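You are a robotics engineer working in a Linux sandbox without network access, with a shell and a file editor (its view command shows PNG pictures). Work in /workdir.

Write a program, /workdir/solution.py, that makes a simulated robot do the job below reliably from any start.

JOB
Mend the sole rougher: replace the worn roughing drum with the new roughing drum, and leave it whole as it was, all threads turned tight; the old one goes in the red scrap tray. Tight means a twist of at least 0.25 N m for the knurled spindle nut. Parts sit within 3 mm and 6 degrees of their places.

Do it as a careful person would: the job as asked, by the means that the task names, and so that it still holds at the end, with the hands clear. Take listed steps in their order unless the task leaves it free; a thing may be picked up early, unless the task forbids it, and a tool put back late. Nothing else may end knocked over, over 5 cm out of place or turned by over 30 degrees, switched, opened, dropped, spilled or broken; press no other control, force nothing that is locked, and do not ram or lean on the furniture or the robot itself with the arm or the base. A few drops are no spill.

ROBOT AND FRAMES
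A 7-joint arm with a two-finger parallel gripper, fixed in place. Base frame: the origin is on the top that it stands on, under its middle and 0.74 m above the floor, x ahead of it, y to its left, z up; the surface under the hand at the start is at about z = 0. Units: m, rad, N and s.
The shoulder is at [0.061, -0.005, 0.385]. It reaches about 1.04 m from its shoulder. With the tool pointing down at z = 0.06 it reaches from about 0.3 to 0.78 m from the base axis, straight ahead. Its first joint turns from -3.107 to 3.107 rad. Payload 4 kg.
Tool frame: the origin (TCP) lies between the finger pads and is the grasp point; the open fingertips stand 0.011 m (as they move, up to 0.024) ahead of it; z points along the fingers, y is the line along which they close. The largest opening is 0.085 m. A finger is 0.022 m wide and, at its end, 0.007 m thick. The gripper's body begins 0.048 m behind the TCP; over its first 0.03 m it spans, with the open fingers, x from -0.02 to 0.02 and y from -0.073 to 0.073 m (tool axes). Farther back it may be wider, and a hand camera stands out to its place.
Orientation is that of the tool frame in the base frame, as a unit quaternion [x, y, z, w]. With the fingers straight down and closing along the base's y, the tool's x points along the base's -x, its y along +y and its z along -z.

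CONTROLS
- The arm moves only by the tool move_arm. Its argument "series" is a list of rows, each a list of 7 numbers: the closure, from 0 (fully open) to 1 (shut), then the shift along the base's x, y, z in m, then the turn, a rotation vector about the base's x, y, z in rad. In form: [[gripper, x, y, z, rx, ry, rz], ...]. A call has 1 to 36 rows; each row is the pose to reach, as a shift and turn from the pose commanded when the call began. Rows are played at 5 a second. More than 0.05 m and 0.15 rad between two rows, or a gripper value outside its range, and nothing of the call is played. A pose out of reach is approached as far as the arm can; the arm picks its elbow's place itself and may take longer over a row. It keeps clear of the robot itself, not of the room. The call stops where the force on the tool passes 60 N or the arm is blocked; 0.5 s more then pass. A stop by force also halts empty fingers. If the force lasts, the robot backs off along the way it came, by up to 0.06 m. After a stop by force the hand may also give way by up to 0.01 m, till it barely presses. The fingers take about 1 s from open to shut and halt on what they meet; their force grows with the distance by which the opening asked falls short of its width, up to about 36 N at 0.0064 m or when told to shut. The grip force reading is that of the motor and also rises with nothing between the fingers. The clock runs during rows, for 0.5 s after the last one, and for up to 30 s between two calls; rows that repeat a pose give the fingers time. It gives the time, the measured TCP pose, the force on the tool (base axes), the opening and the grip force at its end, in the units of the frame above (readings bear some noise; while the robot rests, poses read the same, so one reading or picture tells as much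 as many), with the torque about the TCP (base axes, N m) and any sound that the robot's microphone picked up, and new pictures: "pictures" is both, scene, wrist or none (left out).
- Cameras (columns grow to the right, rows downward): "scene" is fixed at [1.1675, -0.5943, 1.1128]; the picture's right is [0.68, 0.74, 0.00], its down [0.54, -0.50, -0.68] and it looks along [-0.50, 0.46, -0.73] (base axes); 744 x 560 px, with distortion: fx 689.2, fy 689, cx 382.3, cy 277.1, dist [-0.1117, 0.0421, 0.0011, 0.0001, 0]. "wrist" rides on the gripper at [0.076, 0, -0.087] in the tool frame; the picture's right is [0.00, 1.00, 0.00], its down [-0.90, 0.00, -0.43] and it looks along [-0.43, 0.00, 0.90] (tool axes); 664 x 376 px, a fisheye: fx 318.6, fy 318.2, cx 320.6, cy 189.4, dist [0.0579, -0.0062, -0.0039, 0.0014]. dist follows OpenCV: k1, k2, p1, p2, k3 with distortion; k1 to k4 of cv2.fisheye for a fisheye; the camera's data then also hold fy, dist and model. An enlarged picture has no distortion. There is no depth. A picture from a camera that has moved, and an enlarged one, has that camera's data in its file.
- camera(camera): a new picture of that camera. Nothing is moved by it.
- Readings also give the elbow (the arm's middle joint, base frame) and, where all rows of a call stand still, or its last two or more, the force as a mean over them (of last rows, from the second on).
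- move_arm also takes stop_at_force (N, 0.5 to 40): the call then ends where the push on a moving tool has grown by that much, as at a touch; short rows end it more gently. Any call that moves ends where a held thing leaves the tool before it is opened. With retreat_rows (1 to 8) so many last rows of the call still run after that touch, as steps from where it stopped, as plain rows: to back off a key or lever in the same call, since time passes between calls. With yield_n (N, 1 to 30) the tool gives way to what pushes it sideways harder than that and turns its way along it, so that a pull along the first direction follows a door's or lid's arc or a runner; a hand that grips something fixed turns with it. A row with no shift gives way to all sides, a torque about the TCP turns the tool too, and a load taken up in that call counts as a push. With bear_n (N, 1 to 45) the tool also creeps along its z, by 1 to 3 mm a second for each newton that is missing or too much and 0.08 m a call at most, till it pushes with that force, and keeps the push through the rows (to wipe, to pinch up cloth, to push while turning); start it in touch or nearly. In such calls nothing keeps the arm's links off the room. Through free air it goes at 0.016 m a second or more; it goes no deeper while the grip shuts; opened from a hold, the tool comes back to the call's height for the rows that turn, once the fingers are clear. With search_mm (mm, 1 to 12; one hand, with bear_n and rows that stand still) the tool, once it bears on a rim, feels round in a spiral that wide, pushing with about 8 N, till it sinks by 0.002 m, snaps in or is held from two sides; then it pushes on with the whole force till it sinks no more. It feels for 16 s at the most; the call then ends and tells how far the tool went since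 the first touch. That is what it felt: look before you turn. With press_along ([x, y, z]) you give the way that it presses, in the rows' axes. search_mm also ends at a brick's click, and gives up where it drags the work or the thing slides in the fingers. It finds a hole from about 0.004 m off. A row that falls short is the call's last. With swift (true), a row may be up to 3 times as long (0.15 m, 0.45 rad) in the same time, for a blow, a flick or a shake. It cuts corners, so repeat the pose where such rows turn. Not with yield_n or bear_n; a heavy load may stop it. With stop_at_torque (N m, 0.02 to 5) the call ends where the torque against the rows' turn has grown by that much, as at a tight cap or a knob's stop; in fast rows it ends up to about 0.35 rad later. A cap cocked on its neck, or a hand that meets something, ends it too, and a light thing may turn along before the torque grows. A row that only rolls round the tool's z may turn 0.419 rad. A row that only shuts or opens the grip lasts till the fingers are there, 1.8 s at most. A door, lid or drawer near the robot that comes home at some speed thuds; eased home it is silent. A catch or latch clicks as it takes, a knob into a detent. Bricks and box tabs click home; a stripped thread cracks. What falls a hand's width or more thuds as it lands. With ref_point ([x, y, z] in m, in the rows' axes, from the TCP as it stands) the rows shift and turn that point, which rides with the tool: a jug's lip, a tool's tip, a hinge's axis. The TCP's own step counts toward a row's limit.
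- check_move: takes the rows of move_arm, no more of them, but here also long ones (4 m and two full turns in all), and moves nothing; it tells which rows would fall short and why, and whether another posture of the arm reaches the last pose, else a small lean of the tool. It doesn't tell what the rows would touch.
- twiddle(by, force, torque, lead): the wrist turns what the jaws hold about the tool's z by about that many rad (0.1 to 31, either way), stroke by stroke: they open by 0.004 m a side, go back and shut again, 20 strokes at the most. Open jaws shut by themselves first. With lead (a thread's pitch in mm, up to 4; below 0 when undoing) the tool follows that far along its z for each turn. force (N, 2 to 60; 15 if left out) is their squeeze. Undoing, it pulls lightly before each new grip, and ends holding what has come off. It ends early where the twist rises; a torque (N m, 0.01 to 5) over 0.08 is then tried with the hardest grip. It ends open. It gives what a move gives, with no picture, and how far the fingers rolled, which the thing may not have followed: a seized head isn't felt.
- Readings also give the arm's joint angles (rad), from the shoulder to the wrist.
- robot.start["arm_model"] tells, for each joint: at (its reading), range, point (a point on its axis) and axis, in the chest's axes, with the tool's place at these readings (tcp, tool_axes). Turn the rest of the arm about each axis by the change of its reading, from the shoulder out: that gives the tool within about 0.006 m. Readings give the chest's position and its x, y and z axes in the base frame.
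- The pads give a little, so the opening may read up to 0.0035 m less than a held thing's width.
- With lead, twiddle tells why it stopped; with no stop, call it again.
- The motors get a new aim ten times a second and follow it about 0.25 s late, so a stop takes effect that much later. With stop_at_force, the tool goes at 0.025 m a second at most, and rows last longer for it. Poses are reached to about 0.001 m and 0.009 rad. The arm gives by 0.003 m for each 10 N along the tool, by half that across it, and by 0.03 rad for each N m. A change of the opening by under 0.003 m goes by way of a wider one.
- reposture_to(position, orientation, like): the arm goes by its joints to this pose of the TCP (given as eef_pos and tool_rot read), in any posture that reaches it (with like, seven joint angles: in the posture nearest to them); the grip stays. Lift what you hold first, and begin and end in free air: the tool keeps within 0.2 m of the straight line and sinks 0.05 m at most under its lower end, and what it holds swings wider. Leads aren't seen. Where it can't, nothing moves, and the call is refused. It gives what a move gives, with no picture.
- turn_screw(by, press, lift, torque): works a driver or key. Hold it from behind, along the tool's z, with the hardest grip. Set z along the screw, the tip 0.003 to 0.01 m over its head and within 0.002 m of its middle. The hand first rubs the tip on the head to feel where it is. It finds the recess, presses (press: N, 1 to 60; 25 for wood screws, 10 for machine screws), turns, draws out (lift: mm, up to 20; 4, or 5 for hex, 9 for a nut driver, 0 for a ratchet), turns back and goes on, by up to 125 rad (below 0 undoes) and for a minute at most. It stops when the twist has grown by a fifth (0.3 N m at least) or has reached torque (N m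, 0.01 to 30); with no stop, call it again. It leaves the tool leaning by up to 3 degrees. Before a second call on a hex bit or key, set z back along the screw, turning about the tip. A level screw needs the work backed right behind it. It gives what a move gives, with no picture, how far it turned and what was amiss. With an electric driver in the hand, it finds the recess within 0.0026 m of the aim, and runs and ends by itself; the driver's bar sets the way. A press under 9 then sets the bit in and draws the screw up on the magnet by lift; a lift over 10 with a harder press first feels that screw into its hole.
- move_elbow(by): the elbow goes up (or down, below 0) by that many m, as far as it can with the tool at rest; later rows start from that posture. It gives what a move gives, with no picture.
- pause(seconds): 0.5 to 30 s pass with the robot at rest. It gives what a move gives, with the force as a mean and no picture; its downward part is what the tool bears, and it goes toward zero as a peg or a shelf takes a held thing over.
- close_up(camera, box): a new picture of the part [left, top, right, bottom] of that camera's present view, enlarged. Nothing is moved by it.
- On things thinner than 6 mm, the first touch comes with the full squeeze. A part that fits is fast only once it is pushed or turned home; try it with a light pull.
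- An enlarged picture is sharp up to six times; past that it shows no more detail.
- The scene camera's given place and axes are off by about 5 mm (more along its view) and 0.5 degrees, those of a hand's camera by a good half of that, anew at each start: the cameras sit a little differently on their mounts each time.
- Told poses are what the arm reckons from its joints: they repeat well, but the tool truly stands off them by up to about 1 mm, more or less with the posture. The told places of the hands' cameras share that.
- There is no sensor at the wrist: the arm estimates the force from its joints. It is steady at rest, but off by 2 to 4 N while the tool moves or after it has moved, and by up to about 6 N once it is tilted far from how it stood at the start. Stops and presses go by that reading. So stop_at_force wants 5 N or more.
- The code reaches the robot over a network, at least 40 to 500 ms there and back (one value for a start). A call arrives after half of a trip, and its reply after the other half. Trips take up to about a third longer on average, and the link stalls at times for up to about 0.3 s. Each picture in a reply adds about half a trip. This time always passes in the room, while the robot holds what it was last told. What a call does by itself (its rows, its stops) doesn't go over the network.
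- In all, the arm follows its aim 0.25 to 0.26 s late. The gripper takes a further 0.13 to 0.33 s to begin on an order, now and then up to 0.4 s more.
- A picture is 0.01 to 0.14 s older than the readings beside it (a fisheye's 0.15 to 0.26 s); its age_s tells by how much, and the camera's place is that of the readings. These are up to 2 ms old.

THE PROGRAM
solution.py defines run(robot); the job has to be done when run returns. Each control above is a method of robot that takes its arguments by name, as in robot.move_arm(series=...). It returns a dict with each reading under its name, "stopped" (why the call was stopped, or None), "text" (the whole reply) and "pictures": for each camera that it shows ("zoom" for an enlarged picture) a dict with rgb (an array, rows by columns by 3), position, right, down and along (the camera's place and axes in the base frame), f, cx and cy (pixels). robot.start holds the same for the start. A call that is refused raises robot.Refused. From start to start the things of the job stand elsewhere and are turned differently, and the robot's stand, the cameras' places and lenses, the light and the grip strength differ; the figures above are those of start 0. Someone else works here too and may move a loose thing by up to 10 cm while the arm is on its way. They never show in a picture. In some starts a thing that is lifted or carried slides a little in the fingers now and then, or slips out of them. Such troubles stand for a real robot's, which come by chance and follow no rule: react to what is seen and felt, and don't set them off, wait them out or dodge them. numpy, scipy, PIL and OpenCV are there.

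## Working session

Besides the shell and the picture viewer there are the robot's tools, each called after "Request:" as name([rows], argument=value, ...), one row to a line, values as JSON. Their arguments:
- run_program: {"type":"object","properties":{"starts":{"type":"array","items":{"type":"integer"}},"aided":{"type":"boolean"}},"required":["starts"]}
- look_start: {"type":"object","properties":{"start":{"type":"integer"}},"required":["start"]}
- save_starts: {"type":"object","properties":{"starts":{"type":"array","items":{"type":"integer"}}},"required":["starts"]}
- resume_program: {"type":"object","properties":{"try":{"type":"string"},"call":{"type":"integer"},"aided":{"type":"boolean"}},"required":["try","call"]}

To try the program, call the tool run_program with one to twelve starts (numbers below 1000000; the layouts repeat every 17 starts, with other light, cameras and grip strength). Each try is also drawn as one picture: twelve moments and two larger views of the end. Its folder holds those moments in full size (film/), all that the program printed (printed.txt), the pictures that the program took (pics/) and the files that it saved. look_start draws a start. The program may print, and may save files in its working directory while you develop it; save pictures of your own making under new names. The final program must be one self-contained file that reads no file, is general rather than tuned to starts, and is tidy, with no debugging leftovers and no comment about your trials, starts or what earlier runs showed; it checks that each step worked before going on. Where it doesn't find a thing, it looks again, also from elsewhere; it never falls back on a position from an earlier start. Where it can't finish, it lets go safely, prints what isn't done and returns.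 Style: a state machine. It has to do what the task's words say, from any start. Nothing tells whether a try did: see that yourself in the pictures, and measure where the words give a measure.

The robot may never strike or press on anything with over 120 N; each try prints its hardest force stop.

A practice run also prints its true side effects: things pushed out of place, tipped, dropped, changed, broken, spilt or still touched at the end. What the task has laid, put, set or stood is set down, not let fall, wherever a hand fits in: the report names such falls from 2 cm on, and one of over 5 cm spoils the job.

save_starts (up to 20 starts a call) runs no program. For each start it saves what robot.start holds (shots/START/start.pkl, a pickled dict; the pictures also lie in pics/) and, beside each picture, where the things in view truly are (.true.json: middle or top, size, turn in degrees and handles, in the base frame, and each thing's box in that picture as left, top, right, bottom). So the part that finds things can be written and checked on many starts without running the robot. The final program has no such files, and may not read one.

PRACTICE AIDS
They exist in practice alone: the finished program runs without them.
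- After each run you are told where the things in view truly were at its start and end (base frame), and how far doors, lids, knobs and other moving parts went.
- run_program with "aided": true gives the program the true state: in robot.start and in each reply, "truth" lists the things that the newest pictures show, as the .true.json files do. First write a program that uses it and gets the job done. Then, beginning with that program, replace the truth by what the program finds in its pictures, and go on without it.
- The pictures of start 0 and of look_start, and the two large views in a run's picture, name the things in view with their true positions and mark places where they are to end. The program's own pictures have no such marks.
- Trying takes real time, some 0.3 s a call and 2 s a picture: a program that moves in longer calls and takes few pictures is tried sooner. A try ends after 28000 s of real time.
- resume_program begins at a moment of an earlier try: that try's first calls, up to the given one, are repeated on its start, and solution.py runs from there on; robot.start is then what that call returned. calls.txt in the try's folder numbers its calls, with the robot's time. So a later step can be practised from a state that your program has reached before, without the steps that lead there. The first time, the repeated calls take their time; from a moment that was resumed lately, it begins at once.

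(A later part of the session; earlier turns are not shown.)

View /workdir/pics/a.png

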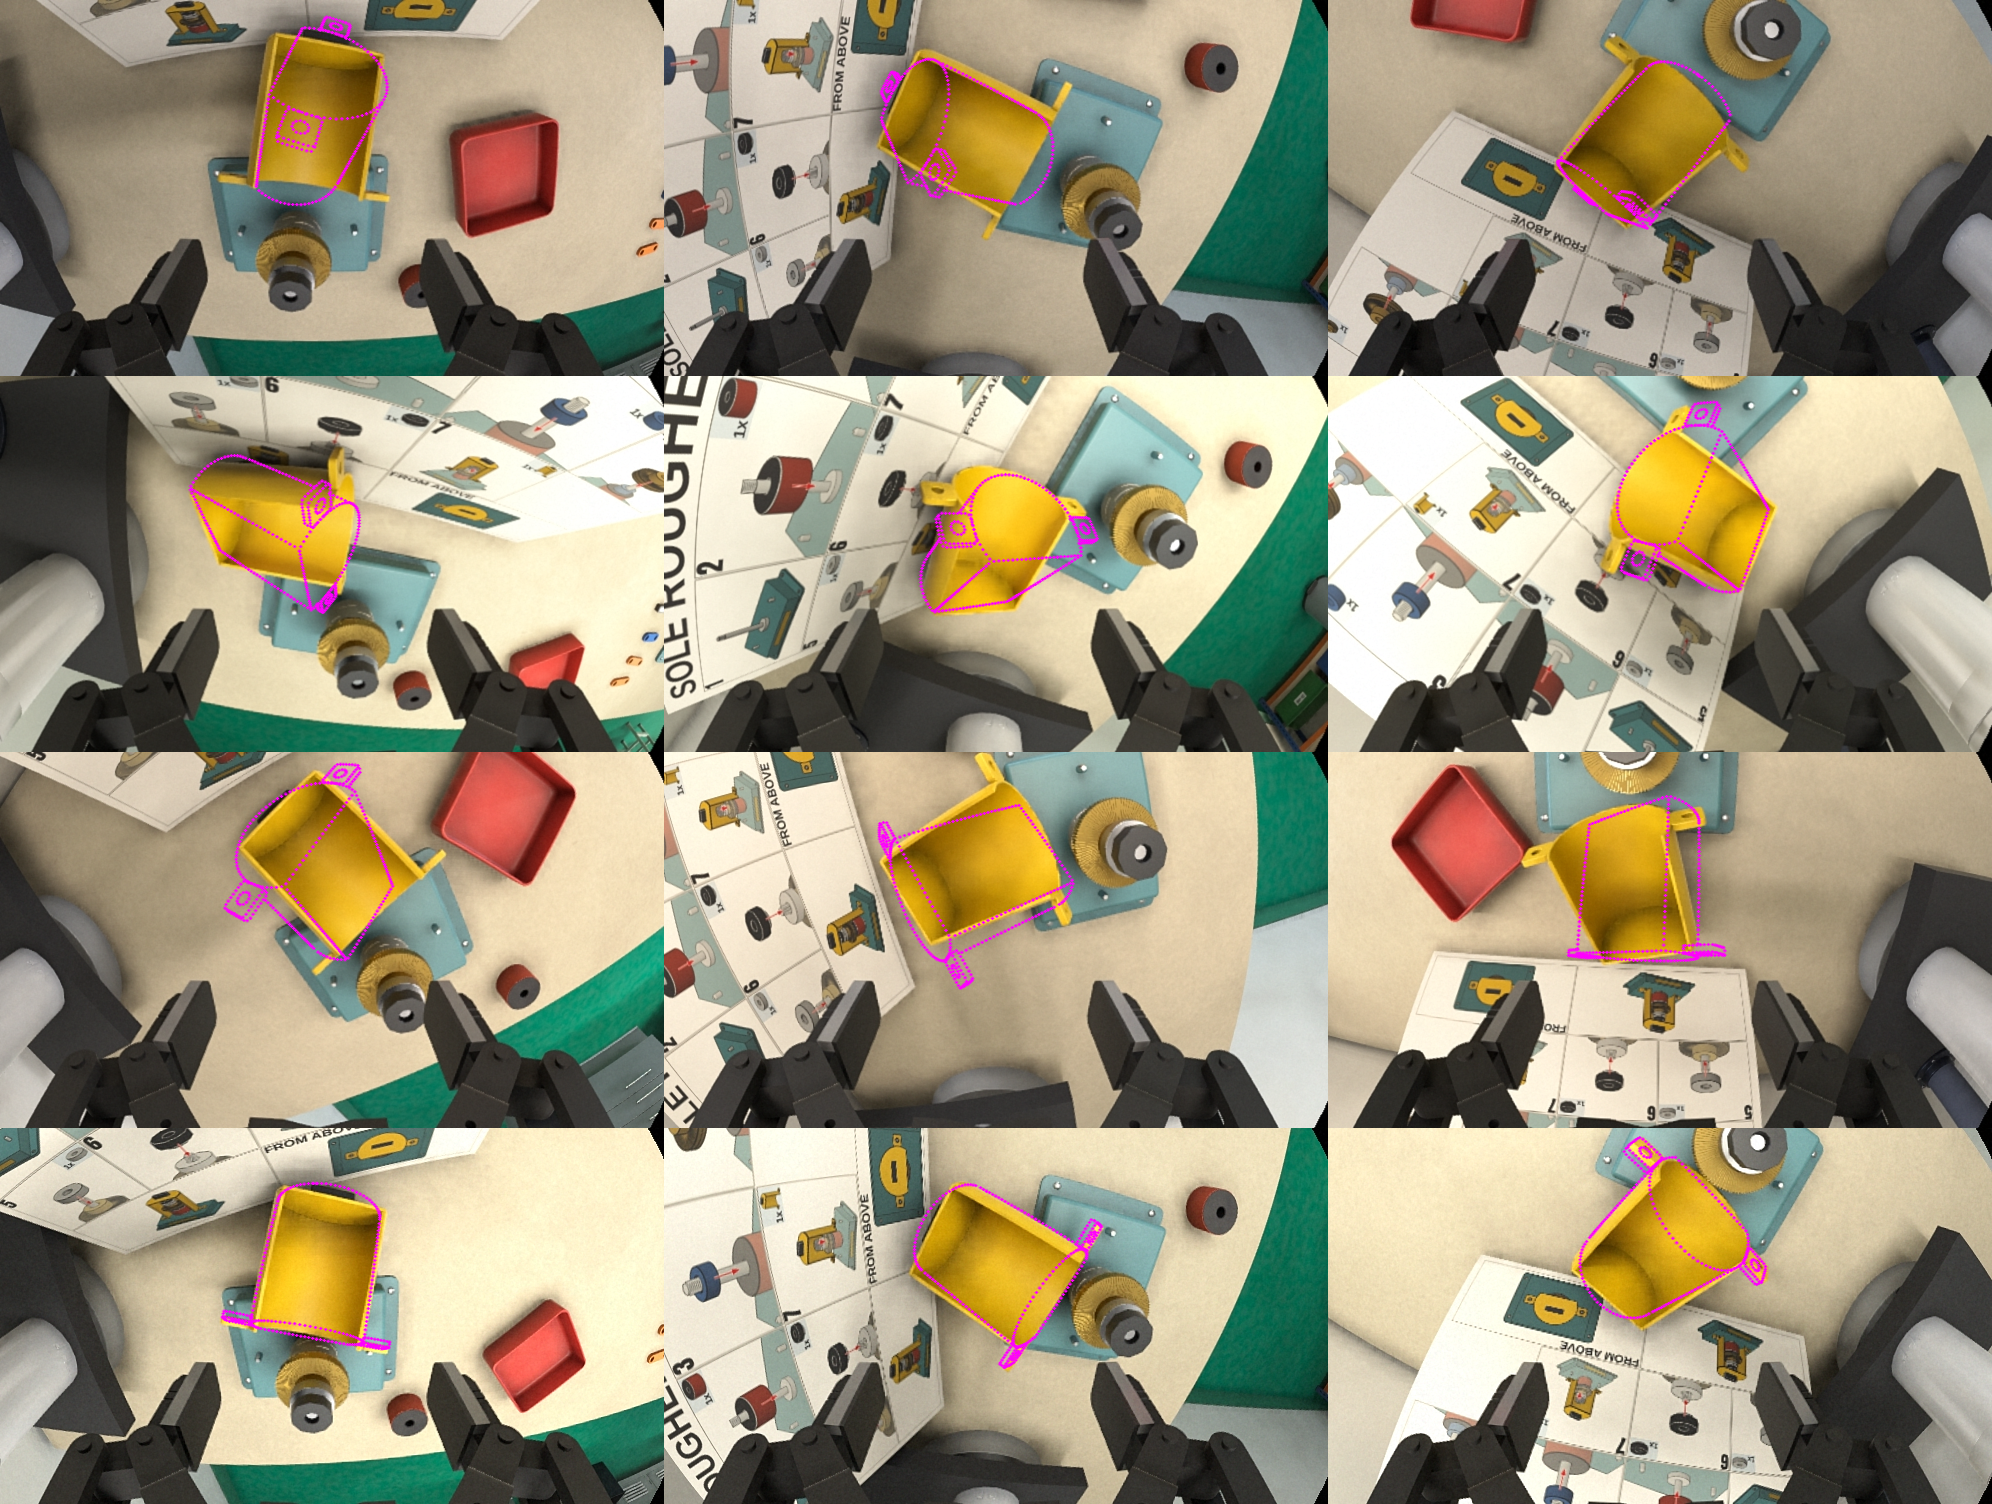

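```bash
cd /workdir && ls && cat build.sh && wc -l dev/*.py && cat dev/a_base.py dev/b_shapes.py
```

```text
build.sh
dev
dev_bak1
mont.py
pics
runs
seg.sh
shots
solution.py
start0
tr.sh
#!/bin/bash
cd /workdir/dev; cat a_base.py b_shapes.py c_sight.py d_arm.py e_job.py > ../solution.py
for f in "$@"; do cat $f.py >> ../solution.py; done
cd ..; python3 -c "import runpy; runpy.run_path('solution.py')"
    88 dev/a_base.py
   210 dev/aided1.py
   158 dev/b_shapes.py
    21 dev/bench.py
   197 dev/c_sight.py
    20 dev/cam.py
   224 dev/d_arm.py
    74 dev/data.py
    24 dev/e1.py
    10 dev/e2.py
    35 dev/e3.py
    58 dev/e4.py
   667 dev/e_job.py
    35 dev/hb.py
    16 dev/kin.py
    39 dev/lib0.py
    52 dev/lib1.py
    13 dev/o1.py
    22 dev/o2.py
    38 dev/plan.py
    13 dev/z_cal.py
    29 dev/z_drop.py
     3 dev/z_guard.py
    30 dev/z_ins.py
    59 dev/z_log.py
    10 dev/z_tq.py
  2145 total
"""Mends the sole rougher: takes it apart, swaps the worn drum for the new one and builds it up again.

Things are found by fitting models of their edges to the pictures. A state machine works through the steps,
looks at each result, and goes looking for any part that has slipped, fallen or been moved.
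"""
import collections
import contextlib
import dataclasses
import enum
import itertools

import cv2
import numpy as np
from scipy.spatial.transform import Rotation

UP = np.array([0.0, 0.0, 1.0])


# ---------------------------------------------------------------- poses (4 x 4 matrices)

def wrap(angle):
    return (angle + np.pi) % (2 * np.pi) - np.pi


def frame(position=(0, 0, 0), turn=(0, 0, 0)):
    pose = np.eye(4)
    pose[:3, :3] = Rotation.from_rotvec(turn).as_matrix()
    pose[:3, 3] = position
    return pose


def upright(x, y, z=0.0, yaw=0.0):
    return frame((x, y, z), (0, 0, yaw))


def inverse(pose):
    out = np.eye(4)
    out[:3, :3] = pose[:3, :3].T
    out[:3, 3] = -pose[:3, :3].T @ pose[:3, 3]
    return out


def apply(pose, points):
    return np.asarray(points, float) @ pose[:3, :3].T + pose[:3, 3]


def shifted(pose, by):
    return frame(by) @ pose


def raised(pose, by):
    return shifted(pose, (0, 0, by))


def turn_between(first, second):
    return Rotation.from_matrix(second[:3, :3] @ first[:3, :3].T).as_rotvec()


def blend(first, second, share):
    pose = frame(turn=share * turn_between(first, second)) @ first
    pose[:3, 3] = first[:3, 3] + share * (second[:3, 3] - first[:3, 3])
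    return pose


def apart(first, second):
    return np.linalg.norm(first[:2, 3] - second[:2, 3])


def yaw_of(pose):
    return np.arctan2(pose[1, 0], pose[0, 0])


def lean_of(pose):
    return np.arccos(np.clip(pose[2, 2], -1, 1))


def hand_pose(position, heading, tilt=0.0):
    """Fingers down with the camera towards the heading; a tilt swings the fingers that way too."""
    return frame(position, (0, 0, heading)) @ frame(turn=(np.pi, 0, 0)) @ frame(turn=(0, tilt, 0))


def heading_of(tool):
    return np.arctan2(tool[0, 1], -tool[1, 1])


def fingertip(opening):
    """How far the fingertips stand ahead of the TCP."""
    return np.sqrt(0.057 ** 2 - (opening / 2 - 0.005) ** 2) - 0.032


# ---------------------------------------------------------------- shapes, built of convex prisms

COLOURS = {  # ranges of hue (degrees), saturation and brightness
    "yellow": ((30, 65), (0.45, 1), (0.12, 1)), "teal": ((60, 205), (0.07, 0.55), (0.15, 0.9)),
    "red": ((-15, 20), (0.36, 1), (0.15, 1)), "blue": ((192, 240), (0.3, 1), (0.12, 1)),
    "dark": ((-30, 330), (0, 0.4), (0, 0.52)), "grey": ((-30, 330), (0, 0.17), (0.2, 1)),
    "pale": ((-30, 330), (0, 0.35), (0.45, 1)), "table": ((15, 70), (0.05, 0.42), (0.3, 1))}


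def circle(radius, corners=32, start=0.0, end=None):
    angles = np.linspace(start, start + 2 * np.pi if end is None else end, corners, endpoint=end is not None)
    return radius * np.column_stack([np.cos(angles), np.sin(angles)])


def oblong(half_x, half_y, rounding=0.0, middle=(0, 0)):
    signs = ((1, 1), (-1, 1), (-1, -1), (1, -1))
    arcs = [circle(rounding, 5 if rounding else 1, k * np.pi / 2, (k + 1) * np.pi / 2) for k in range(4)]
    inner = np.array([half_x, half_y]) - rounding
    return np.vstack([arc + inner * sign for arc, sign in zip(arcs, signs)]) + middle


def trace(outline, height, step):
    """Evenly spaced points round an outline, with its direction and outward normal at each."""
    sides = np.roll(outline, -1, 0) - outline
    lengths = np.linalg.norm(sides, axis=1)
    starts = np.cumsum(lengths) - lengths
    count = max(12, int(lengths.sum() / step))
    run = (np.arange(count) + 0.5) * lengths.sum() / count
    side = np.searchsorted(starts, run) - 1
    along = np.column_stack([sides[side] / lengths[side, None], np.zeros(count)])
    points = np.column_stack([outline[side], np.full(count, height)]) + along * (run - starts[side])[:, None]
    return points, along, np.cross(along, UP)


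class Prism:
    """A convex solid: its planes, samples of its edges (point, direction, the two normals that meet there)
    and coloured patches (point, normal) on its side and ends. A hole is an outline drawn on both ends."""

    def __init__(self, outline, bottom, top, side=None, ends=None, hole=None, step=0.003, pose=np.eye(4)):
        walls = np.cross(np.column_stack([np.roll(outline, -1, 0) - outline, np.zeros(len(outline))]), UP)
        walls /= np.linalg.norm(walls, axis=1, keepdims=True)
        edges, creases, patches, colours = [], [], [], []
        for height, facing in ((top, UP), (bottom, -UP)):
            edges += [(point, along, facing, out) for point, along, out in zip(*trace(outline, height, step))]
            if hole is not None:
                edges += [(point, along, facing, facing) for point, along, _ in zip(*trace(hole, height, step))]
            if ends:
                points = trace(0.72 * outline + 0.28 * outline.mean(0), height, 4 * step)[0]
                patches += [(point, facing) for point in points]
                colours += [list(COLOURS).index(ends)] * len(points)
        if side:
            points, _, outs = trace(outline, (bottom + top) / 2, 4 * step)
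            patches += zip(points, outs)
            colours += [list(COLOURS).index(side)] * len(points)
        creases += [True] * len(edges)
        for corner, before, after in zip(outline, np.roll(walls, 1, 0), walls):
            for height in np.arange(bottom + step, top - step / 2, step):
                edges.append((np.r_[corner, height], UP, before, after))
                creases.append(before @ after < 0.6)
        self.creases, self.colours = np.array(creases), np.array(colours, int)
        self.edges = np.reshape(edges, (-1, 4, 3)) @ pose[:3, :3].T
        self.patches = np.reshape(patches, (-1, 2, 3)) @ pose[:3, :3].T
        self.edges[:, 0] += pose[:3, 3]
        self.patches[:, 0] += pose[:3, 3]
        self.normals = np.vstack([walls, UP, -UP]) @ pose[:3, :3].T
        self.offsets = np.r_[(walls[:, :2] * outline).sum(1), top, -bottom] + self.normals @ pose[:3, 3]

    def distance(self, points):
        return (points @ self.normals.T - self.offsets).max(-1)

    def hides(self, eye, points):
        rate = (eye - points) @ self.normals.T + 1e-12
        crossing = (self.offsets - 0.0006 - points @ self.normals.T) / rate
        return np.where(rate < 0, crossing, 0).max(1, initial=0) < np.where(rate > 0, crossing, 1).min(1)


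class Shape:
    def __init__(self, *prisms):
        self.prisms = prisms
        edges, creases, patches, colours = (np.concatenate([getattr(prism, name) for prism in prisms])
                                            for name in ("edges", "creases", "patches", "colours"))
        bare = self.distance(edges[:, 0]) > -0.0004
        self.edges, self.creases, self.points = edges[bare], creases[bare], edges[bare, 0]
        bare = self.distance(patches[:, 0] + 0.001 * patches[:, 1]) > 0
        self.patches, self.colours = patches[bare], colours[bare]
        self.middle = (self.points.min(0) + self.points.max(0)) / 2
        self.radius = np.linalg.norm(self.points - self.middle, axis=1).max()

    def distance(self, points):
        return np.min([prism.distance(points) for prism in self.prisms], 0)

    def hides(self, eye, points):
        return np.any([prism.hides(eye, points) for prism in self.prisms], 0)

    def edges_facing(self, eye):
        """Creases show from either side, curved walls only at their outline."""
        first, second = (((eye - self.points) * self.edges[:, k]).sum(1) > 0 for k in (2, 3))
        return self.edges[np.where(self.creases, first | second, first ^ second)]

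    def patches_facing(self, eye):
        rays = eye - self.patches[:, 0]
        facing = (rays * self.patches[:, 1]).sum(1) > 0.3 * np.linalg.norm(rays, axis=1)
        return self.patches[facing, 0], self.colours[facing]


def distance_to(bodies, points):
    """Distance of points from the nearest of some (shape, pose) bodies."""
    return np.min([shape.distance(apply(inverse(pose), points)) for shape, pose in bodies], 0)


def hidden_by(bodies, eye, points):
    hidden = np.zeros(len(points), bool)
    for shape, pose in bodies:
        hidden |= shape.hides(apply(inverse(pose), eye), apply(inverse(pose), points))
    return hidden


def ring(radius, bottom, top, side=None, ends=None, bore=0.0074, corners=32):
    return Prism(circle(radius, corners), bottom, top, side, ends, circle(bore, 16), 0.002)


def block(half_x, half_y, bottom, top, pose=np.eye(4)):
    return Prism(oblong(half_x, half_y), bottom, top, step=1, pose=pose)


def guard_prisms(foot):
    ears = [Prism(oblong(0.0123, 0.0118, 0.003, (x, 0)), foot, foot + 0.0051, hole=circle(0.0053, 12) + (x, 0))
            for x in (-PIN, PIN)]
    return [Prism(circle(0.0521, 24, -np.pi / 6, 7 * np.pi / 6), foot, foot + 0.124, "yellow", "yellow", step=0.004),
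            Prism(oblong(0.0215, 0.0065, 0.002, (0, 0.012)), foot + 0.123, foot + 0.1432), *ears]


BLOCK_TOP, GUARD_SEAT, SPINDLE_TOP, PIN, TRAY_FLOOR = 0.030, 0.034, 0.140, 0.064, 0.004
BASE = Shape(Prism(oblong(0.1053, 0.0752, 0.010), 0, 0.0036, step=0.006),
             Prism(oblong(0.0845, 0.0696, 0.006), 0.002, BLOCK_TOP, None, "teal", step=0.006))
MACHINE = Shape(*BASE.prisms, *guard_prisms(GUARD_SEAT))
GUARD = Shape(*guard_prisms(0))
NUT = Shape(ring(0.019, 0.004, 0.0172, "dark", "dark", 0.0063, 10), ring(0.012, 0, 0.005, bore=0.0063))
FLANGE = Shape(ring(0.0208, 0, 0.0116, None, "grey"))
BRUSH = Shape(ring(0.0363, 0.002, 0.0105, None, "yellow"), ring(0.0179, 0.0105, 0.023), ring(0.0179, 0, 0.002))
SPACER = Shape(ring(0.0149, 0, 0.014, "blue", "blue"))
WORN_DRUM = Shape(ring(0.0264, 0, 0.0357, None, "dark"))
NEW_DRUM = Shape(ring(0.0265, 0, 0.036, "red", "dark"))
TRAY = Shape(Prism(oblong(0.0633, 0.0633, 0.012), 0, 0.040, "red", "red", step=0.005))
BOARD = frame((0, -0.0965, 0), (1.1, 0, 0))
LEAFLET = Shape(Prism(oblong(0.21, 0.149, middle=(0, 0.149)), -0.002, 0, None, "pale", step=0.012, pose=BOARD),
                Prism(oblong(0.047, 0.035, middle=(0.101, 0.048)), 0, 0.0002, None, "teal", step=0.006, pose=BOARD))

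ON_TABLE = [(Shape(block(2, 2, -0.1, 0)), np.eye(4))]
WALLS = Shape(block(2, 0.5, -1, 2, frame((0, 0.94, 0))), block(0.5, 2, -1, 2, frame((-1.09, 0, 0))))
ROBOT_STAND = Shape(block(0.11, 0.18, 0, 0.12, frame((0.02, 0, 0))), block(0.06, 0.06, 0, 0.45, frame((0.06, 0, 0))))
SPINDLE = Shape(Prism(circle(0.006, 8), 0.03, SPINDLE_TOP, step=1),
                *(block(0.003, 0.003, 0.03, 0.05, frame((x, 0, 0))) for x in (-PIN, PIN)))
TRAY_WALLS = Shape(*(block(0.003, 0.065, 0, 0.04, upright(0, 0, 0, k * np.pi / 2) @ frame((0.062, 0, 0)))
                     for k in range(4)))
LEAFLET_STAND = Shape(block(0.21, 0.15, -0.1, 0, BOARD @ frame((0, 0.15, 0))))
```

```bash
cd /workdir && cat dev/c_sight.py
```

```text
# ---------------------------------------------------------------- seeing

def look_up(image, pixels):
    columns, rows = (np.clip(pixels[..., k] + 0.5, 0, image.shape[1 - k] - 1).astype(int) for k in (0, 1))
    return image[rows, columns]


class View:
    """One picture with its camera; a picture from the wrist also knows where the fingers hide things."""

    def __init__(self, picture, tool=None, opening=None, mount=np.eye(4)):
        self.lens, self.pose, self.grains = picture, frame(picture["position"]), {}
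        axes = np.column_stack([picture[name] for name in ("right", "down", "along")])
        self.pose[:3, :3] = Rotation.from_matrix(axes).as_matrix()
        self.pose = self.pose @ mount
        image = cv2.GaussianBlur(np.asarray(picture["rgb"], np.float32), (0, 0), 0.6)
        self.slopes = [cv2.Scharr(image, -1, *axis) / 32 for axis in ((1, 0), (0, 1))]
        self.open = np.zeros(image.shape[:2], np.uint8)
        self.open[3:-3, 3:-3] = 1
        if tool is not None:
            self.mask_fingers(tool, opening)
        shades = cv2.cvtColor(cv2.GaussianBlur(image, (0, 0), 0.8) / 255, cv2.COLOR_RGB2HSV).clip(0, (360, 1, 1))
        shades[..., 0] = (shades[..., 0] + 30) % 360 - 30
        self.colours = sum((cv2.inRange(shades, *np.transpose(ranges)) & self.open).astype(int) << bit
                           for bit, ranges in enumerate(COLOURS.values()))

    def mask_fingers(self, tool, opening):
        half, tip = opening / 2, fingertip(opening)
        for sign in (-1, 1):
            for box in (((-0.012, 0.012), (half - 0.0005, half + 0.009), (tip - 0.040, tip + 0.001)),
                        ((-0.016, 0.016), (half + 0.004, half + 0.018), (tip - 0.050, tip - 0.014)),
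                        ((-0.022, 0.022), (half / 2 - 0.005, half / 2 + 0.055), (-0.060, tip - 0.040))):
                corners = np.array(list(itertools.product(*box))) * (1, sign, 1)
                hull = cv2.convexHull(self.project(apply(tool, corners)).round().astype(np.int32))
                cv2.fillConvexPoly(self.open, hull, 0)

    def project(self, points, mount=np.eye(4)):
        local = apply(inverse(self.pose @ mount), points)
        depth = np.maximum(local[..., 2], 1e-4)
        x, y = local[..., 0] / depth, local[..., 1] / depth
        square, k = x * x + y * y, self.lens["dist"]
        if self.lens["model"] == "fisheye":
            radius = np.sqrt(square) + 1e-9
            angle = np.arctan(radius)
            scale = angle * np.polyval([*k[::-1], 1], angle * angle) / radius
            x, y = x * scale, y * scale
        else:
            square = np.minimum(square, 1.0)
            scale = np.polyval([k[4], k[1], k[0], 1], square)
            x, y = (x * scale + 2 * k[2] * x * y + k[3] * (square + 2 * x * x),
                    y * scale + 2 * k[3] * x * y + k[2] * (square + 2 * y * y))
        return np.stack([self.lens["f"] * x + self.lens["cx"], self.lens["fy"] * y + self.lens["cy"]], -1)

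    def grain(self, blur):
        """The direction of the picture's edges, as a complex number at twice the angle of their normal."""
        if blur not in self.grains:
            dx, dy = self.slopes
            xx, xy, yy = (cv2.GaussianBlur((a * b).sum(-1) * self.open, (0, 0), blur)
                          for a, b in ((dx, dx), (dx, dy), (dy, dy)))
            self.grains[blur] = (xx - yy + 2j * xy) / (xx + yy + 60 / blur) * self.open
        return self.grains[blur]

    def scan(self, shape, pose, steps):
        """Tries the pose on a grid spanned by two steps; gives the best agreement of edges and colours, and where."""
        grid = np.array(list(itertools.product(range(-SCAN, SCAN + 1), repeat=2)))

        def pixels(points):
            at = self.project(apply(pose, points) + np.vstack([np.zeros(3), steps])[:, None])
            return at[0] + np.tensordot(grid, at[1:] - at[0], 1)

        eye = apply(inverse(pose), self.pose[:3, 3])
        patches, colours = shape.patches_facing(eye)
        colour = (look_up(self.colours, pixels(patches)) >> colours & 1).mean(1) if len(patches) else np.ones(1)
        if colour.max() < 0.3:
            return 0.0, pose
        edges = shape.edges_facing(eye)
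        edges = edges[::len(edges) // 120 + 1]
        edges = edges[~shape.hides(eye, edges[:, 0])]
        at, ahead = (self.project(apply(pose, edges[:, 0] + share * edges[:, 1])) for share in (0, 1e-4))
        direction = np.exp(-2j * np.angle((ahead - at) @ (1, 1j)))
        stride = np.linalg.norm(steps[0]) * self.lens["f"] / np.linalg.norm(eye - shape.middle)
        grain = look_up(self.grain(float(np.clip(round(0.7 * stride) / 2, 1, 4))), pixels(edges[:, 0]))
        score = -(grain * direction).real.mean(1) * np.minimum(0.3 + colour, 1)
        return score.max(), shifted(pose, grid[score.argmax()] @ steps)

    def match(self, shape, pose, others, reach, mount):
        """For the shape's visible edge samples: the sample, its normal in the picture, the nearest edge, its merit."""
        edges = shape.edges_facing(apply(inverse(pose), self.pose[:3, 3]))
        world = apply(pose, edges[:, 0])
        pixels = self.project(world, mount)
        along = self.project(world + 1e-4 * edges[:, 1] @ pose[:3, :3].T, mount) - pixels
        length = np.linalg.norm(along, axis=1)
        seen = (look_up(self.open, pixels) > 0) & (length > 0.25 * np.median(length))
        seen[seen] = ~hidden_by([(shape, pose), *others], self.pose[:3, 3], world[seen])
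        if not seen.any():
            return np.zeros((0, 3)), np.zeros((0, 2)), np.zeros((0, 2)), np.zeros(0)
        pixels, along = pixels[seen], along[seen] / length[seen, None]
        normals = along[:, ::-1] * (1, -1)
        steps = np.arange(-reach - 0.5, reach + 0.75, 0.5)
        probes = (pixels[:, None] + steps[:, None] * normals[:, None]).astype(np.float32)
        slopes = np.stack([cv2.remap(slope, probes, None, cv2.INTER_CUBIC) for slope in self.slopes], -1)
        across, askew = ((np.einsum("nsck,nk->nsc", slopes, way) ** 2).sum(-1) for way in (normals, along))
        strength = np.sqrt(np.maximum(across - 2 * askew, 0))
        before, middle, after = strength[:, :-2], strength[:, 1:-1], strength[:, 2:]
        merit = (middle >= before) * (middle > after) * middle / (middle + 8) * look_up(self.open, probes[:, 1:-1])
        best = np.argmax(merit * np.exp(-(steps[1:-1] / reach) ** 2), 1)
        before, middle, after, merit = (rows[np.arange(len(best)), best] for rows in (before, middle, after, merit))
        offsets = steps[1:-1][best] + np.clip((after - before) / (4 * (2 * middle - before - after) + 1e-6), -0.5, 0.5)
        return edges[seen, 0], normals, pixels + offsets[:, None] * normals, merit

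    def colour_share(self, shape, pose, others):
        """How well the least fitting of the shape's colours shows where it should."""
        patches, colours = shape.patches_facing(apply(inverse(pose), self.pose[:3, 3]))
        world = apply(pose, patches)
        seen = look_up(self.open, self.project(world)) > 0
        seen &= ~hidden_by([(shape, pose), *others], self.pose[:3, 3], world)
        hits = look_up(self.colours, self.project(world)) >> colours & 1
        shares = [hits[seen & (colours == bit)] for bit in set(colours)]
        return min([share.mean() for share in shares if len(share) > 2], default=0.5)


SCAN, REACH = 7, 0.9
Sighting = collections.namedtuple("Sighting", "rating pose mount")


def fit(shape, pose, views, doubt, others=(), mount_doubt=(0,) * 6, reaches=(5, 3, 2, 2)):
    """Pulls a shape's edges onto those in the views. The doubts are those of the pose, along and about the
    shape's own axes, and of the camera's mount. The rating tells how much of the shape was then seen."""
    doubt = np.r_[doubt, mount_doubt]
    free, change = np.flatnonzero(doubt), np.zeros(12)

    def changed(change):
        return (pose @ frame(shape.middle + change[:3], change[3:6]) @ frame(-shape.middle),
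                frame(change[6:9], change[9:]))

    def misses(change):
        moved, mount = changed(change)
        return np.concatenate([((view.project(apply(moved, points), mount) - found) * normals).sum(1)
                               for view, (points, normals, found, _) in zip(views, matches)])

    for reach in reaches:
        moved, mount = changed(change)
        matches = [view.match(shape, moved, others, reach, mount) for view in views]
        merit = np.concatenate([match[3] for match in matches])
        if len(merit) < 20:
            return Sighting(0.0, pose, np.eye(4))
        miss, step = misses(change), np.zeros(len(free))
        slope = np.column_stack([(misses(change + 1e-6 * np.eye(12)[k]) - miss) / 1e-6 for k in free])
        for _ in range(6):
            weight = merit / (1 + ((miss + slope @ step) / (0.4 * reach)) ** 2) ** 2
            step = -np.linalg.solve((slope.T * weight) @ slope + np.diag(doubt[free] ** -2.0),
                                    (slope.T * weight) @ miss + change[free] / doubt[free] ** 2)
        change[free] += step
    moved, mount = changed(change)
    met = np.minimum(2.5 * merit, 1) * np.exp(-(miss + slope @ step) ** 2)
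    seen = np.array([len(match[3]) for match in matches])
    due = np.array([len(shape.edges_facing(apply(inverse(moved), view.pose[:3, 3]))) for view in views])
    colour = np.average([view.colour_share(shape, moved, others) for view in views], weights=seen)
    edges = met.sum() / max(seen.sum(), 0.45 * due.max())
    return Sighting(edges * min(0.2 + 1.3 * colour, 1), moved, mount)


def best_of(sightings):
    return max(sightings, key=lambda sighting: sighting.rating, default=Sighting(0.0, None, None))


def scan_step(shape):
    return np.clip(shape.radius / 12, 0.0015, 0.008)


def turns_of(shape, period=2 * np.pi):
    """Turns about the vertical, so close that a scan at one of them meets the shape's edges."""
    count = max(1, int(np.ceil(period * shape.radius / (2.5 * scan_step(shape)))))
    return [upright(0, 0, 0, period * k / count) for k in range(count)]


def search(shape, views, stances, around, extent, doubt, others=()):
    """The best sighting of a shape in one of some stances (poses over the origin) within a level square."""
    step = scan_step(shape)
    count = int(np.ceil(extent / ((2 * SCAN + 1) * step) - 0.5))
    cells = np.array(list(itertools.product(range(-count, count + 1), repeat=2))) * (2 * SCAN + 1) * step + around[:2]
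    cells = cells[np.linalg.norm(cells, axis=1) < REACH + SCAN * step]
    middles = np.column_stack([cells, np.full(len(cells), apply(stances[0], shape.middle)[2])])
    core = shape.middle + 0.7 * (shape.points[::5] - shape.middle)
    scans = []
    for view in views:
        gaps = cv2.distanceTransform(1 - (view.colours >> shape.colours[-1] & 1).astype(np.uint8), cv2.DIST_L2, 3)
        size = (SCAN * step + shape.radius / 2) * view.lens["f"] / np.linalg.norm(middles - view.pose[:3, 3], axis=1)
        pixels = view.project(middles)
        inside = ((pixels > -size[:, None]) & (pixels < np.add(view.open.shape[::-1], size[:, None]))).all(1)
        scans += [view.scan(shape, shifted(stance, (*cell, 0)), step * np.eye(3)[:2])
                  for cell in cells[inside & (look_up(gaps, pixels) < size)] for stance in stances]
    ranked = (pose for score, pose in sorted(scans, key=lambda scan: -scan[0]) if score > 0.1)
    vacant = (pose for pose in ranked if not others or np.mean(distance_to(others, apply(pose, core)) < 0) < 0.3)
    return best_of(fit(shape, pose, views, doubt, others) for pose in itertools.islice(vacant, 6 * len(views) + 2))
```

```bash
cd /workdir && cat dev/d_arm.py
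```

```text
# ---------------------------------------------------------------- the arm

SHOULDER = np.array([0.06, 0.0, 0.385])
UPPER_ARM, FOREARM, HAND = 0.4208, 0.3144, 0.3095
WIDEST = 0.085
HALF_TURN = frame(turn=(0, 0, np.pi))


class Setback(Exception):
    """A move or a look did not come out as planned."""


class Hindered(Setback):
    """The arm cannot get to a pose."""


class Dropped(Setback):
    """The held part has left the fingers."""


def azimuth(position):
    return np.arctan2(position[1] - SHOULDER[1], position[0] - SHOULDER[0])


def forearm_axes(joints):
    return frame(turn=(0, 0, joints[0])) @ frame(turn=(0, joints[1] + joints[3], 0))


def joints_for(tool):
    """The posture with the elbow straight above the line from shoulder to wrist."""
    wrist = tool[:3, 3] - HAND * tool[:3, 2] - SHOULDER
    bend = np.arccos(np.clip((wrist @ wrist - UPPER_ARM ** 2 - FOREARM ** 2) / (2 * UPPER_ARM * FOREARM), -1, 1))
    pitch = (np.arctan2(np.hypot(*wrist[:2]), wrist[2])
             - np.arctan2(FOREARM * np.sin(bend), UPPER_ARM + FOREARM * np.cos(bend)))
    joints = np.array([np.arctan2(wrist[1], wrist[0]), pitch, 0, bend, 0, 0, 0])
    hand = (inverse(forearm_axes(joints)) @ tool @ HALF_TURN)[:3, :3]
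    sign = 1 if hand[0, 2] >= 0 else -1
    joints[4:] = (-np.arctan2(sign * hand[1, 2], sign * hand[0, 2]), sign * np.arccos(np.clip(hand[2, 2], -1, 1)),
                  -np.arctan2(sign * hand[2, 1], -sign * hand[2, 0]))
    return joints


def tool_at(joints):
    elbow = frame(SHOULDER, (0, 0, joints[0])) @ frame(turn=(0, joints[1], 0)) @ frame(UPPER_ARM * UP)
    wrist = frame(elbow[:3, 3]) @ forearm_axes(joints) @ frame(FOREARM * UP, -joints[4] * UP)
    return wrist @ frame(turn=(0, joints[5], 0)) @ frame(HAND * UP, -joints[6] * UP) @ HALF_TURN


def slack(joints):
    """How far the posture keeps from the ends of the joints' travel."""
    return min(2.9 - abs(joints[0]), joints[3] - 0.2, 2.5 - joints[3], 1.98 - abs(joints[5]), 2.7 - abs(joints[6]))


def strain(tool):
    """What a pose costs the arm: a rolled, straight or overbent wrist, and joints near their ends."""
    joints = joints_for(tool)
    if slack(joints) < 0:
        return np.inf
    straight = max(0.0, 0.3 - joints[5])
    return (0.15 + straight) * abs(joints[6]) + 2 * straight + 5 * max(0.0, 0.2 - slack(joints))


def hand_spheres(opening):
    """Spheres (x, y, z, radius) in the tool frame that cover fingers, palm, cameras and wrist."""
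    tip, half = fingertip(opening), opening / 2
    side = [(x, half + 0.004, tip - back, 0.0045) for x in (-0.007, 0.007) for back in (0.004, 0.014, 0.024, 0.034)]
    side += [(0, half + 0.008, tip - 0.025, 0.009), (0, half + 0.013, tip - 0.045, 0.014),
             (0, half / 2 + 0.032, -0.045, 0.015), (0, 0.053, -0.068, 0.021), (0, 0.025, -0.068, 0.021),
             (0.055, 0.03, -0.155, 0.025), (-0.046, 0.008, -0.105, 0.018), (-0.046, 0.008, -0.125, 0.018)]
    middle = [(0, 0, -0.068, 0.02), (0.083, 0, -0.107, 0.025), *((0, 0, -z, 0.045) for z in np.arange(0.12, 0.33, 0.04))]
    return np.vstack([side, np.multiply(side, (1, -1, 1, 1)), middle])


def gaps(tools, spheres, bodies):
    """For each sphere, the least gap that it keeps from the bodies over all the tool poses."""
    return (distance_to(bodies, np.array([apply(tool, spheres[:, :3]) for tool in tools])) - spheres[:, 3]).min(0)


def backed(tool, by):
    return tool @ frame(-by * UP)


def clearing_lift(tool, spheres, bodies):
    """By how much the hand has to be raised from a pose to keep well clear of the bodies."""
    for lift in np.arange(0, 0.35, 0.01):
        if gaps([raised(tool, lift)], spheres, bodies).min() > 0.02:
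            return lift
    raise Hindered("there is no clear way")


def strides(start, end, stride=0.04):
    return max(np.linalg.norm(end[:3, 3] - start[:3, 3]) / stride, np.linalg.norm(turn_between(start, end)) / 0.135)


def steps_between(start, end, stride=0.04):
    count = max(1, int(np.ceil(strides(start, end, stride))))
    return [blend(start, end, k / count) for k in range(1, count + 1)]


class Arm:
    """Moves the tool to absolute poses, and notices when it falls short or loses what it holds."""

    def __init__(self, robot):
        self.robot, self.reading = robot, robot.start
        self.aim, self.width, self.mount = self.tool, WIDEST, np.eye(4)
        self.held_width = None

    @property
    def tool(self):
        return frame(self.reading["eef_pos"], Rotation.from_quat(self.reading["tool_rot"]).as_rotvec())

    def view(self, camera="wrist"):
        picture = self.reading["pictures"][camera]
        return View(picture, self.tool, self.reading["opening"], self.mount) if camera == "wrist" else View(picture)

    def order(self, control, **arguments):
        """Calls a control of the robot; gives why it stopped."""
        self.reading = getattr(self.robot, control)(**arguments)
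        stopped = self.reading["stopped"] or ""
        if self.held_width and ("left the tool" in stopped or self.reading["opening"] < self.held_width - 0.004):
            self.aim, self.held_width = self.tool, None
            raise Dropped("it has left the fingers")
        return "" if "left the tool" in stopped else stopped

    def rows(self, poses):
        return np.array([[1 - self.width / WIDEST, *(pose - self.aim)[:3, 3], *turn_between(self.aim, pose)]
                         for pose in poses]).tolist()

    def play(self, poses, **options):
        """Goes through the poses; tells whether a touch that was asked for ended the move."""
        for first in range(0, len(poses), 20):
            part = poses[first:first + 20]
            stopped = self.order("move_arm", series=self.rows(part), **options)
            if "as much as was asked" in stopped:
                way = (part[-1] - self.aim)[:3, 3]
                self.aim = blend(self.aim, part[-1], (self.tool - self.aim)[:3, 3] @ way / (way @ way))
                return True
            if stopped or "out of reach" in self.reading["text"]:
                self.aim = self.tool
                raise Hindered(stopped or "a pose is out of reach")
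            if self.reading["stopped"]:
                self.aim = self.tool
                return self.play(poses[first + int(np.argmin([apart(pose, self.aim) for pose in part])):], **options)
            self.aim = blend(part[-1], self.tool, 0 if "stop_at_force" in options else 0.3)
        return False

    def line(self, target, stride=0.03):
        self.play(steps_between(self.aim, target, stride))

    def press_to(self, target, force):
        """Creeps towards the target till the tool stops twice at one place; tells whether it met anything."""
        last = None
        for _ in range(8):
            if not self.play(steps_between(self.aim, target, 0.005), stop_at_force=force):
                return False
            here = self.aim[:3, 3]
            if np.linalg.norm(target[:3, 3] - here) < 0.011 or last is not None and np.linalg.norm(here - last) < 0.001:
                break
            last = here
        return True

    def feel_down(self):
        """Bears on what stops the held part and feels round for the way on."""
        self.order("move_arm", series=self.rows([self.aim] * 3), bear_n=12, search_mm=5, press_along=[0, 0, -1])
        self.aim = self.tool

    def set_fingers(self, width):
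        self.width, self.held_width = float(np.clip(width, 0, WIDEST)), None
        self.play([self.aim] * 3)

    def look(self, cameras="wrist"):
        self.play([self.aim] * 2, pictures=cameras)
        return self.view()

    def twiddle(self, **options):
        stopped = self.order("twiddle", **options)
        self.aim = self.tool
        return stopped

    def rise(self, height):
        """Goes straight up to a height, or as far towards it as the arm can."""
        if self.aim[2, 3] < height:
            with contextlib.suppress(Hindered):
                self.line(raised(self.aim, height - self.aim[2, 3]), 0.02)

    def unwind(self, height):
        """Rises into free air and takes the plain posture there."""
        self.rise(height)
        bearing = azimuth(self.aim[:3, 3])
        home = hand_pose((*(SHOULDER[:2] + 0.42 * np.array([np.cos(bearing), np.sin(bearing)])), height), bearing)
        stopped = self.order("reposture_to", position=home[:3, 3].tolist(), like=joints_for(home).tolist(),
                             orientation=Rotation.from_matrix(home[:3, :3]).as_quat().tolist())
        self.aim = self.tool if stopped else home

    def route(self, target, spheres, bodies):
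        """The way to the target by the joints, arched just so high that it keeps clear of the bodies."""
        angles, start, end = self.reading["joint angles"], joints_for(self.aim), joints_for(target)
        start[6] += 2 * np.pi * round((angles[4] + angles[6] - start[4] - start[6]) / (2 * np.pi))
        knots = [tool_at(joints) for joints in np.linspace(start, end, 9)]
        count = int(sum(map(strides, knots, knots[1:])) / 0.85) + 2
        knots = [self.aim, *(tool_at(joints) for joints in np.linspace(start, end, count)[1:-1]), target]
        needs = np.array([clearing_lift(knot, spheres, bodies) for knot in knots])
        peak = max(knot[2, 3] + need for knot, need in zip(knots, needs))
        lifts = [min(needs[:k + 2].max(), needs[max(k - 1, 0):].max(), peak - knots[k][2, 3]) for k in range(count)]
        arch = list(map(raised, knots, lifts))
        if slack(end) < 0 or any(not 0.2 < joints_for(pose)[3] < 2.5 for pose, lift in zip(arch, lifts) if lift):
            raise Hindered("there is no way within reach")
        corners = [self.aim, *arch, target]
        return [pose for a, b in zip(corners, corners[1:]) if strides(a, b) > 0.001 for pose in steps_between(a, b)]

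    def travel(self, target, bodies, load=np.zeros((0, 3))):
        """Takes the hand, with a load given as points in the tool frame, to a pose in free air."""
        spheres = np.vstack([hand_spheres(max(self.width, self.reading["opening"])), np.pad(load, ((0, 0), (0, 1)))])
        height = 0.38 + load[:, 2].max(initial=0)
        angles = self.reading["joint angles"]
        if not self.held_width and (abs(angles[2]) > 1.2 or abs(angles[4]) > 1.9):
            self.unwind(height)
        try:
            self.play(self.route(target, spheres, bodies))
        except Hindered:
            self.unwind(height)
            self.play(self.route(target, spheres, bodies))
```

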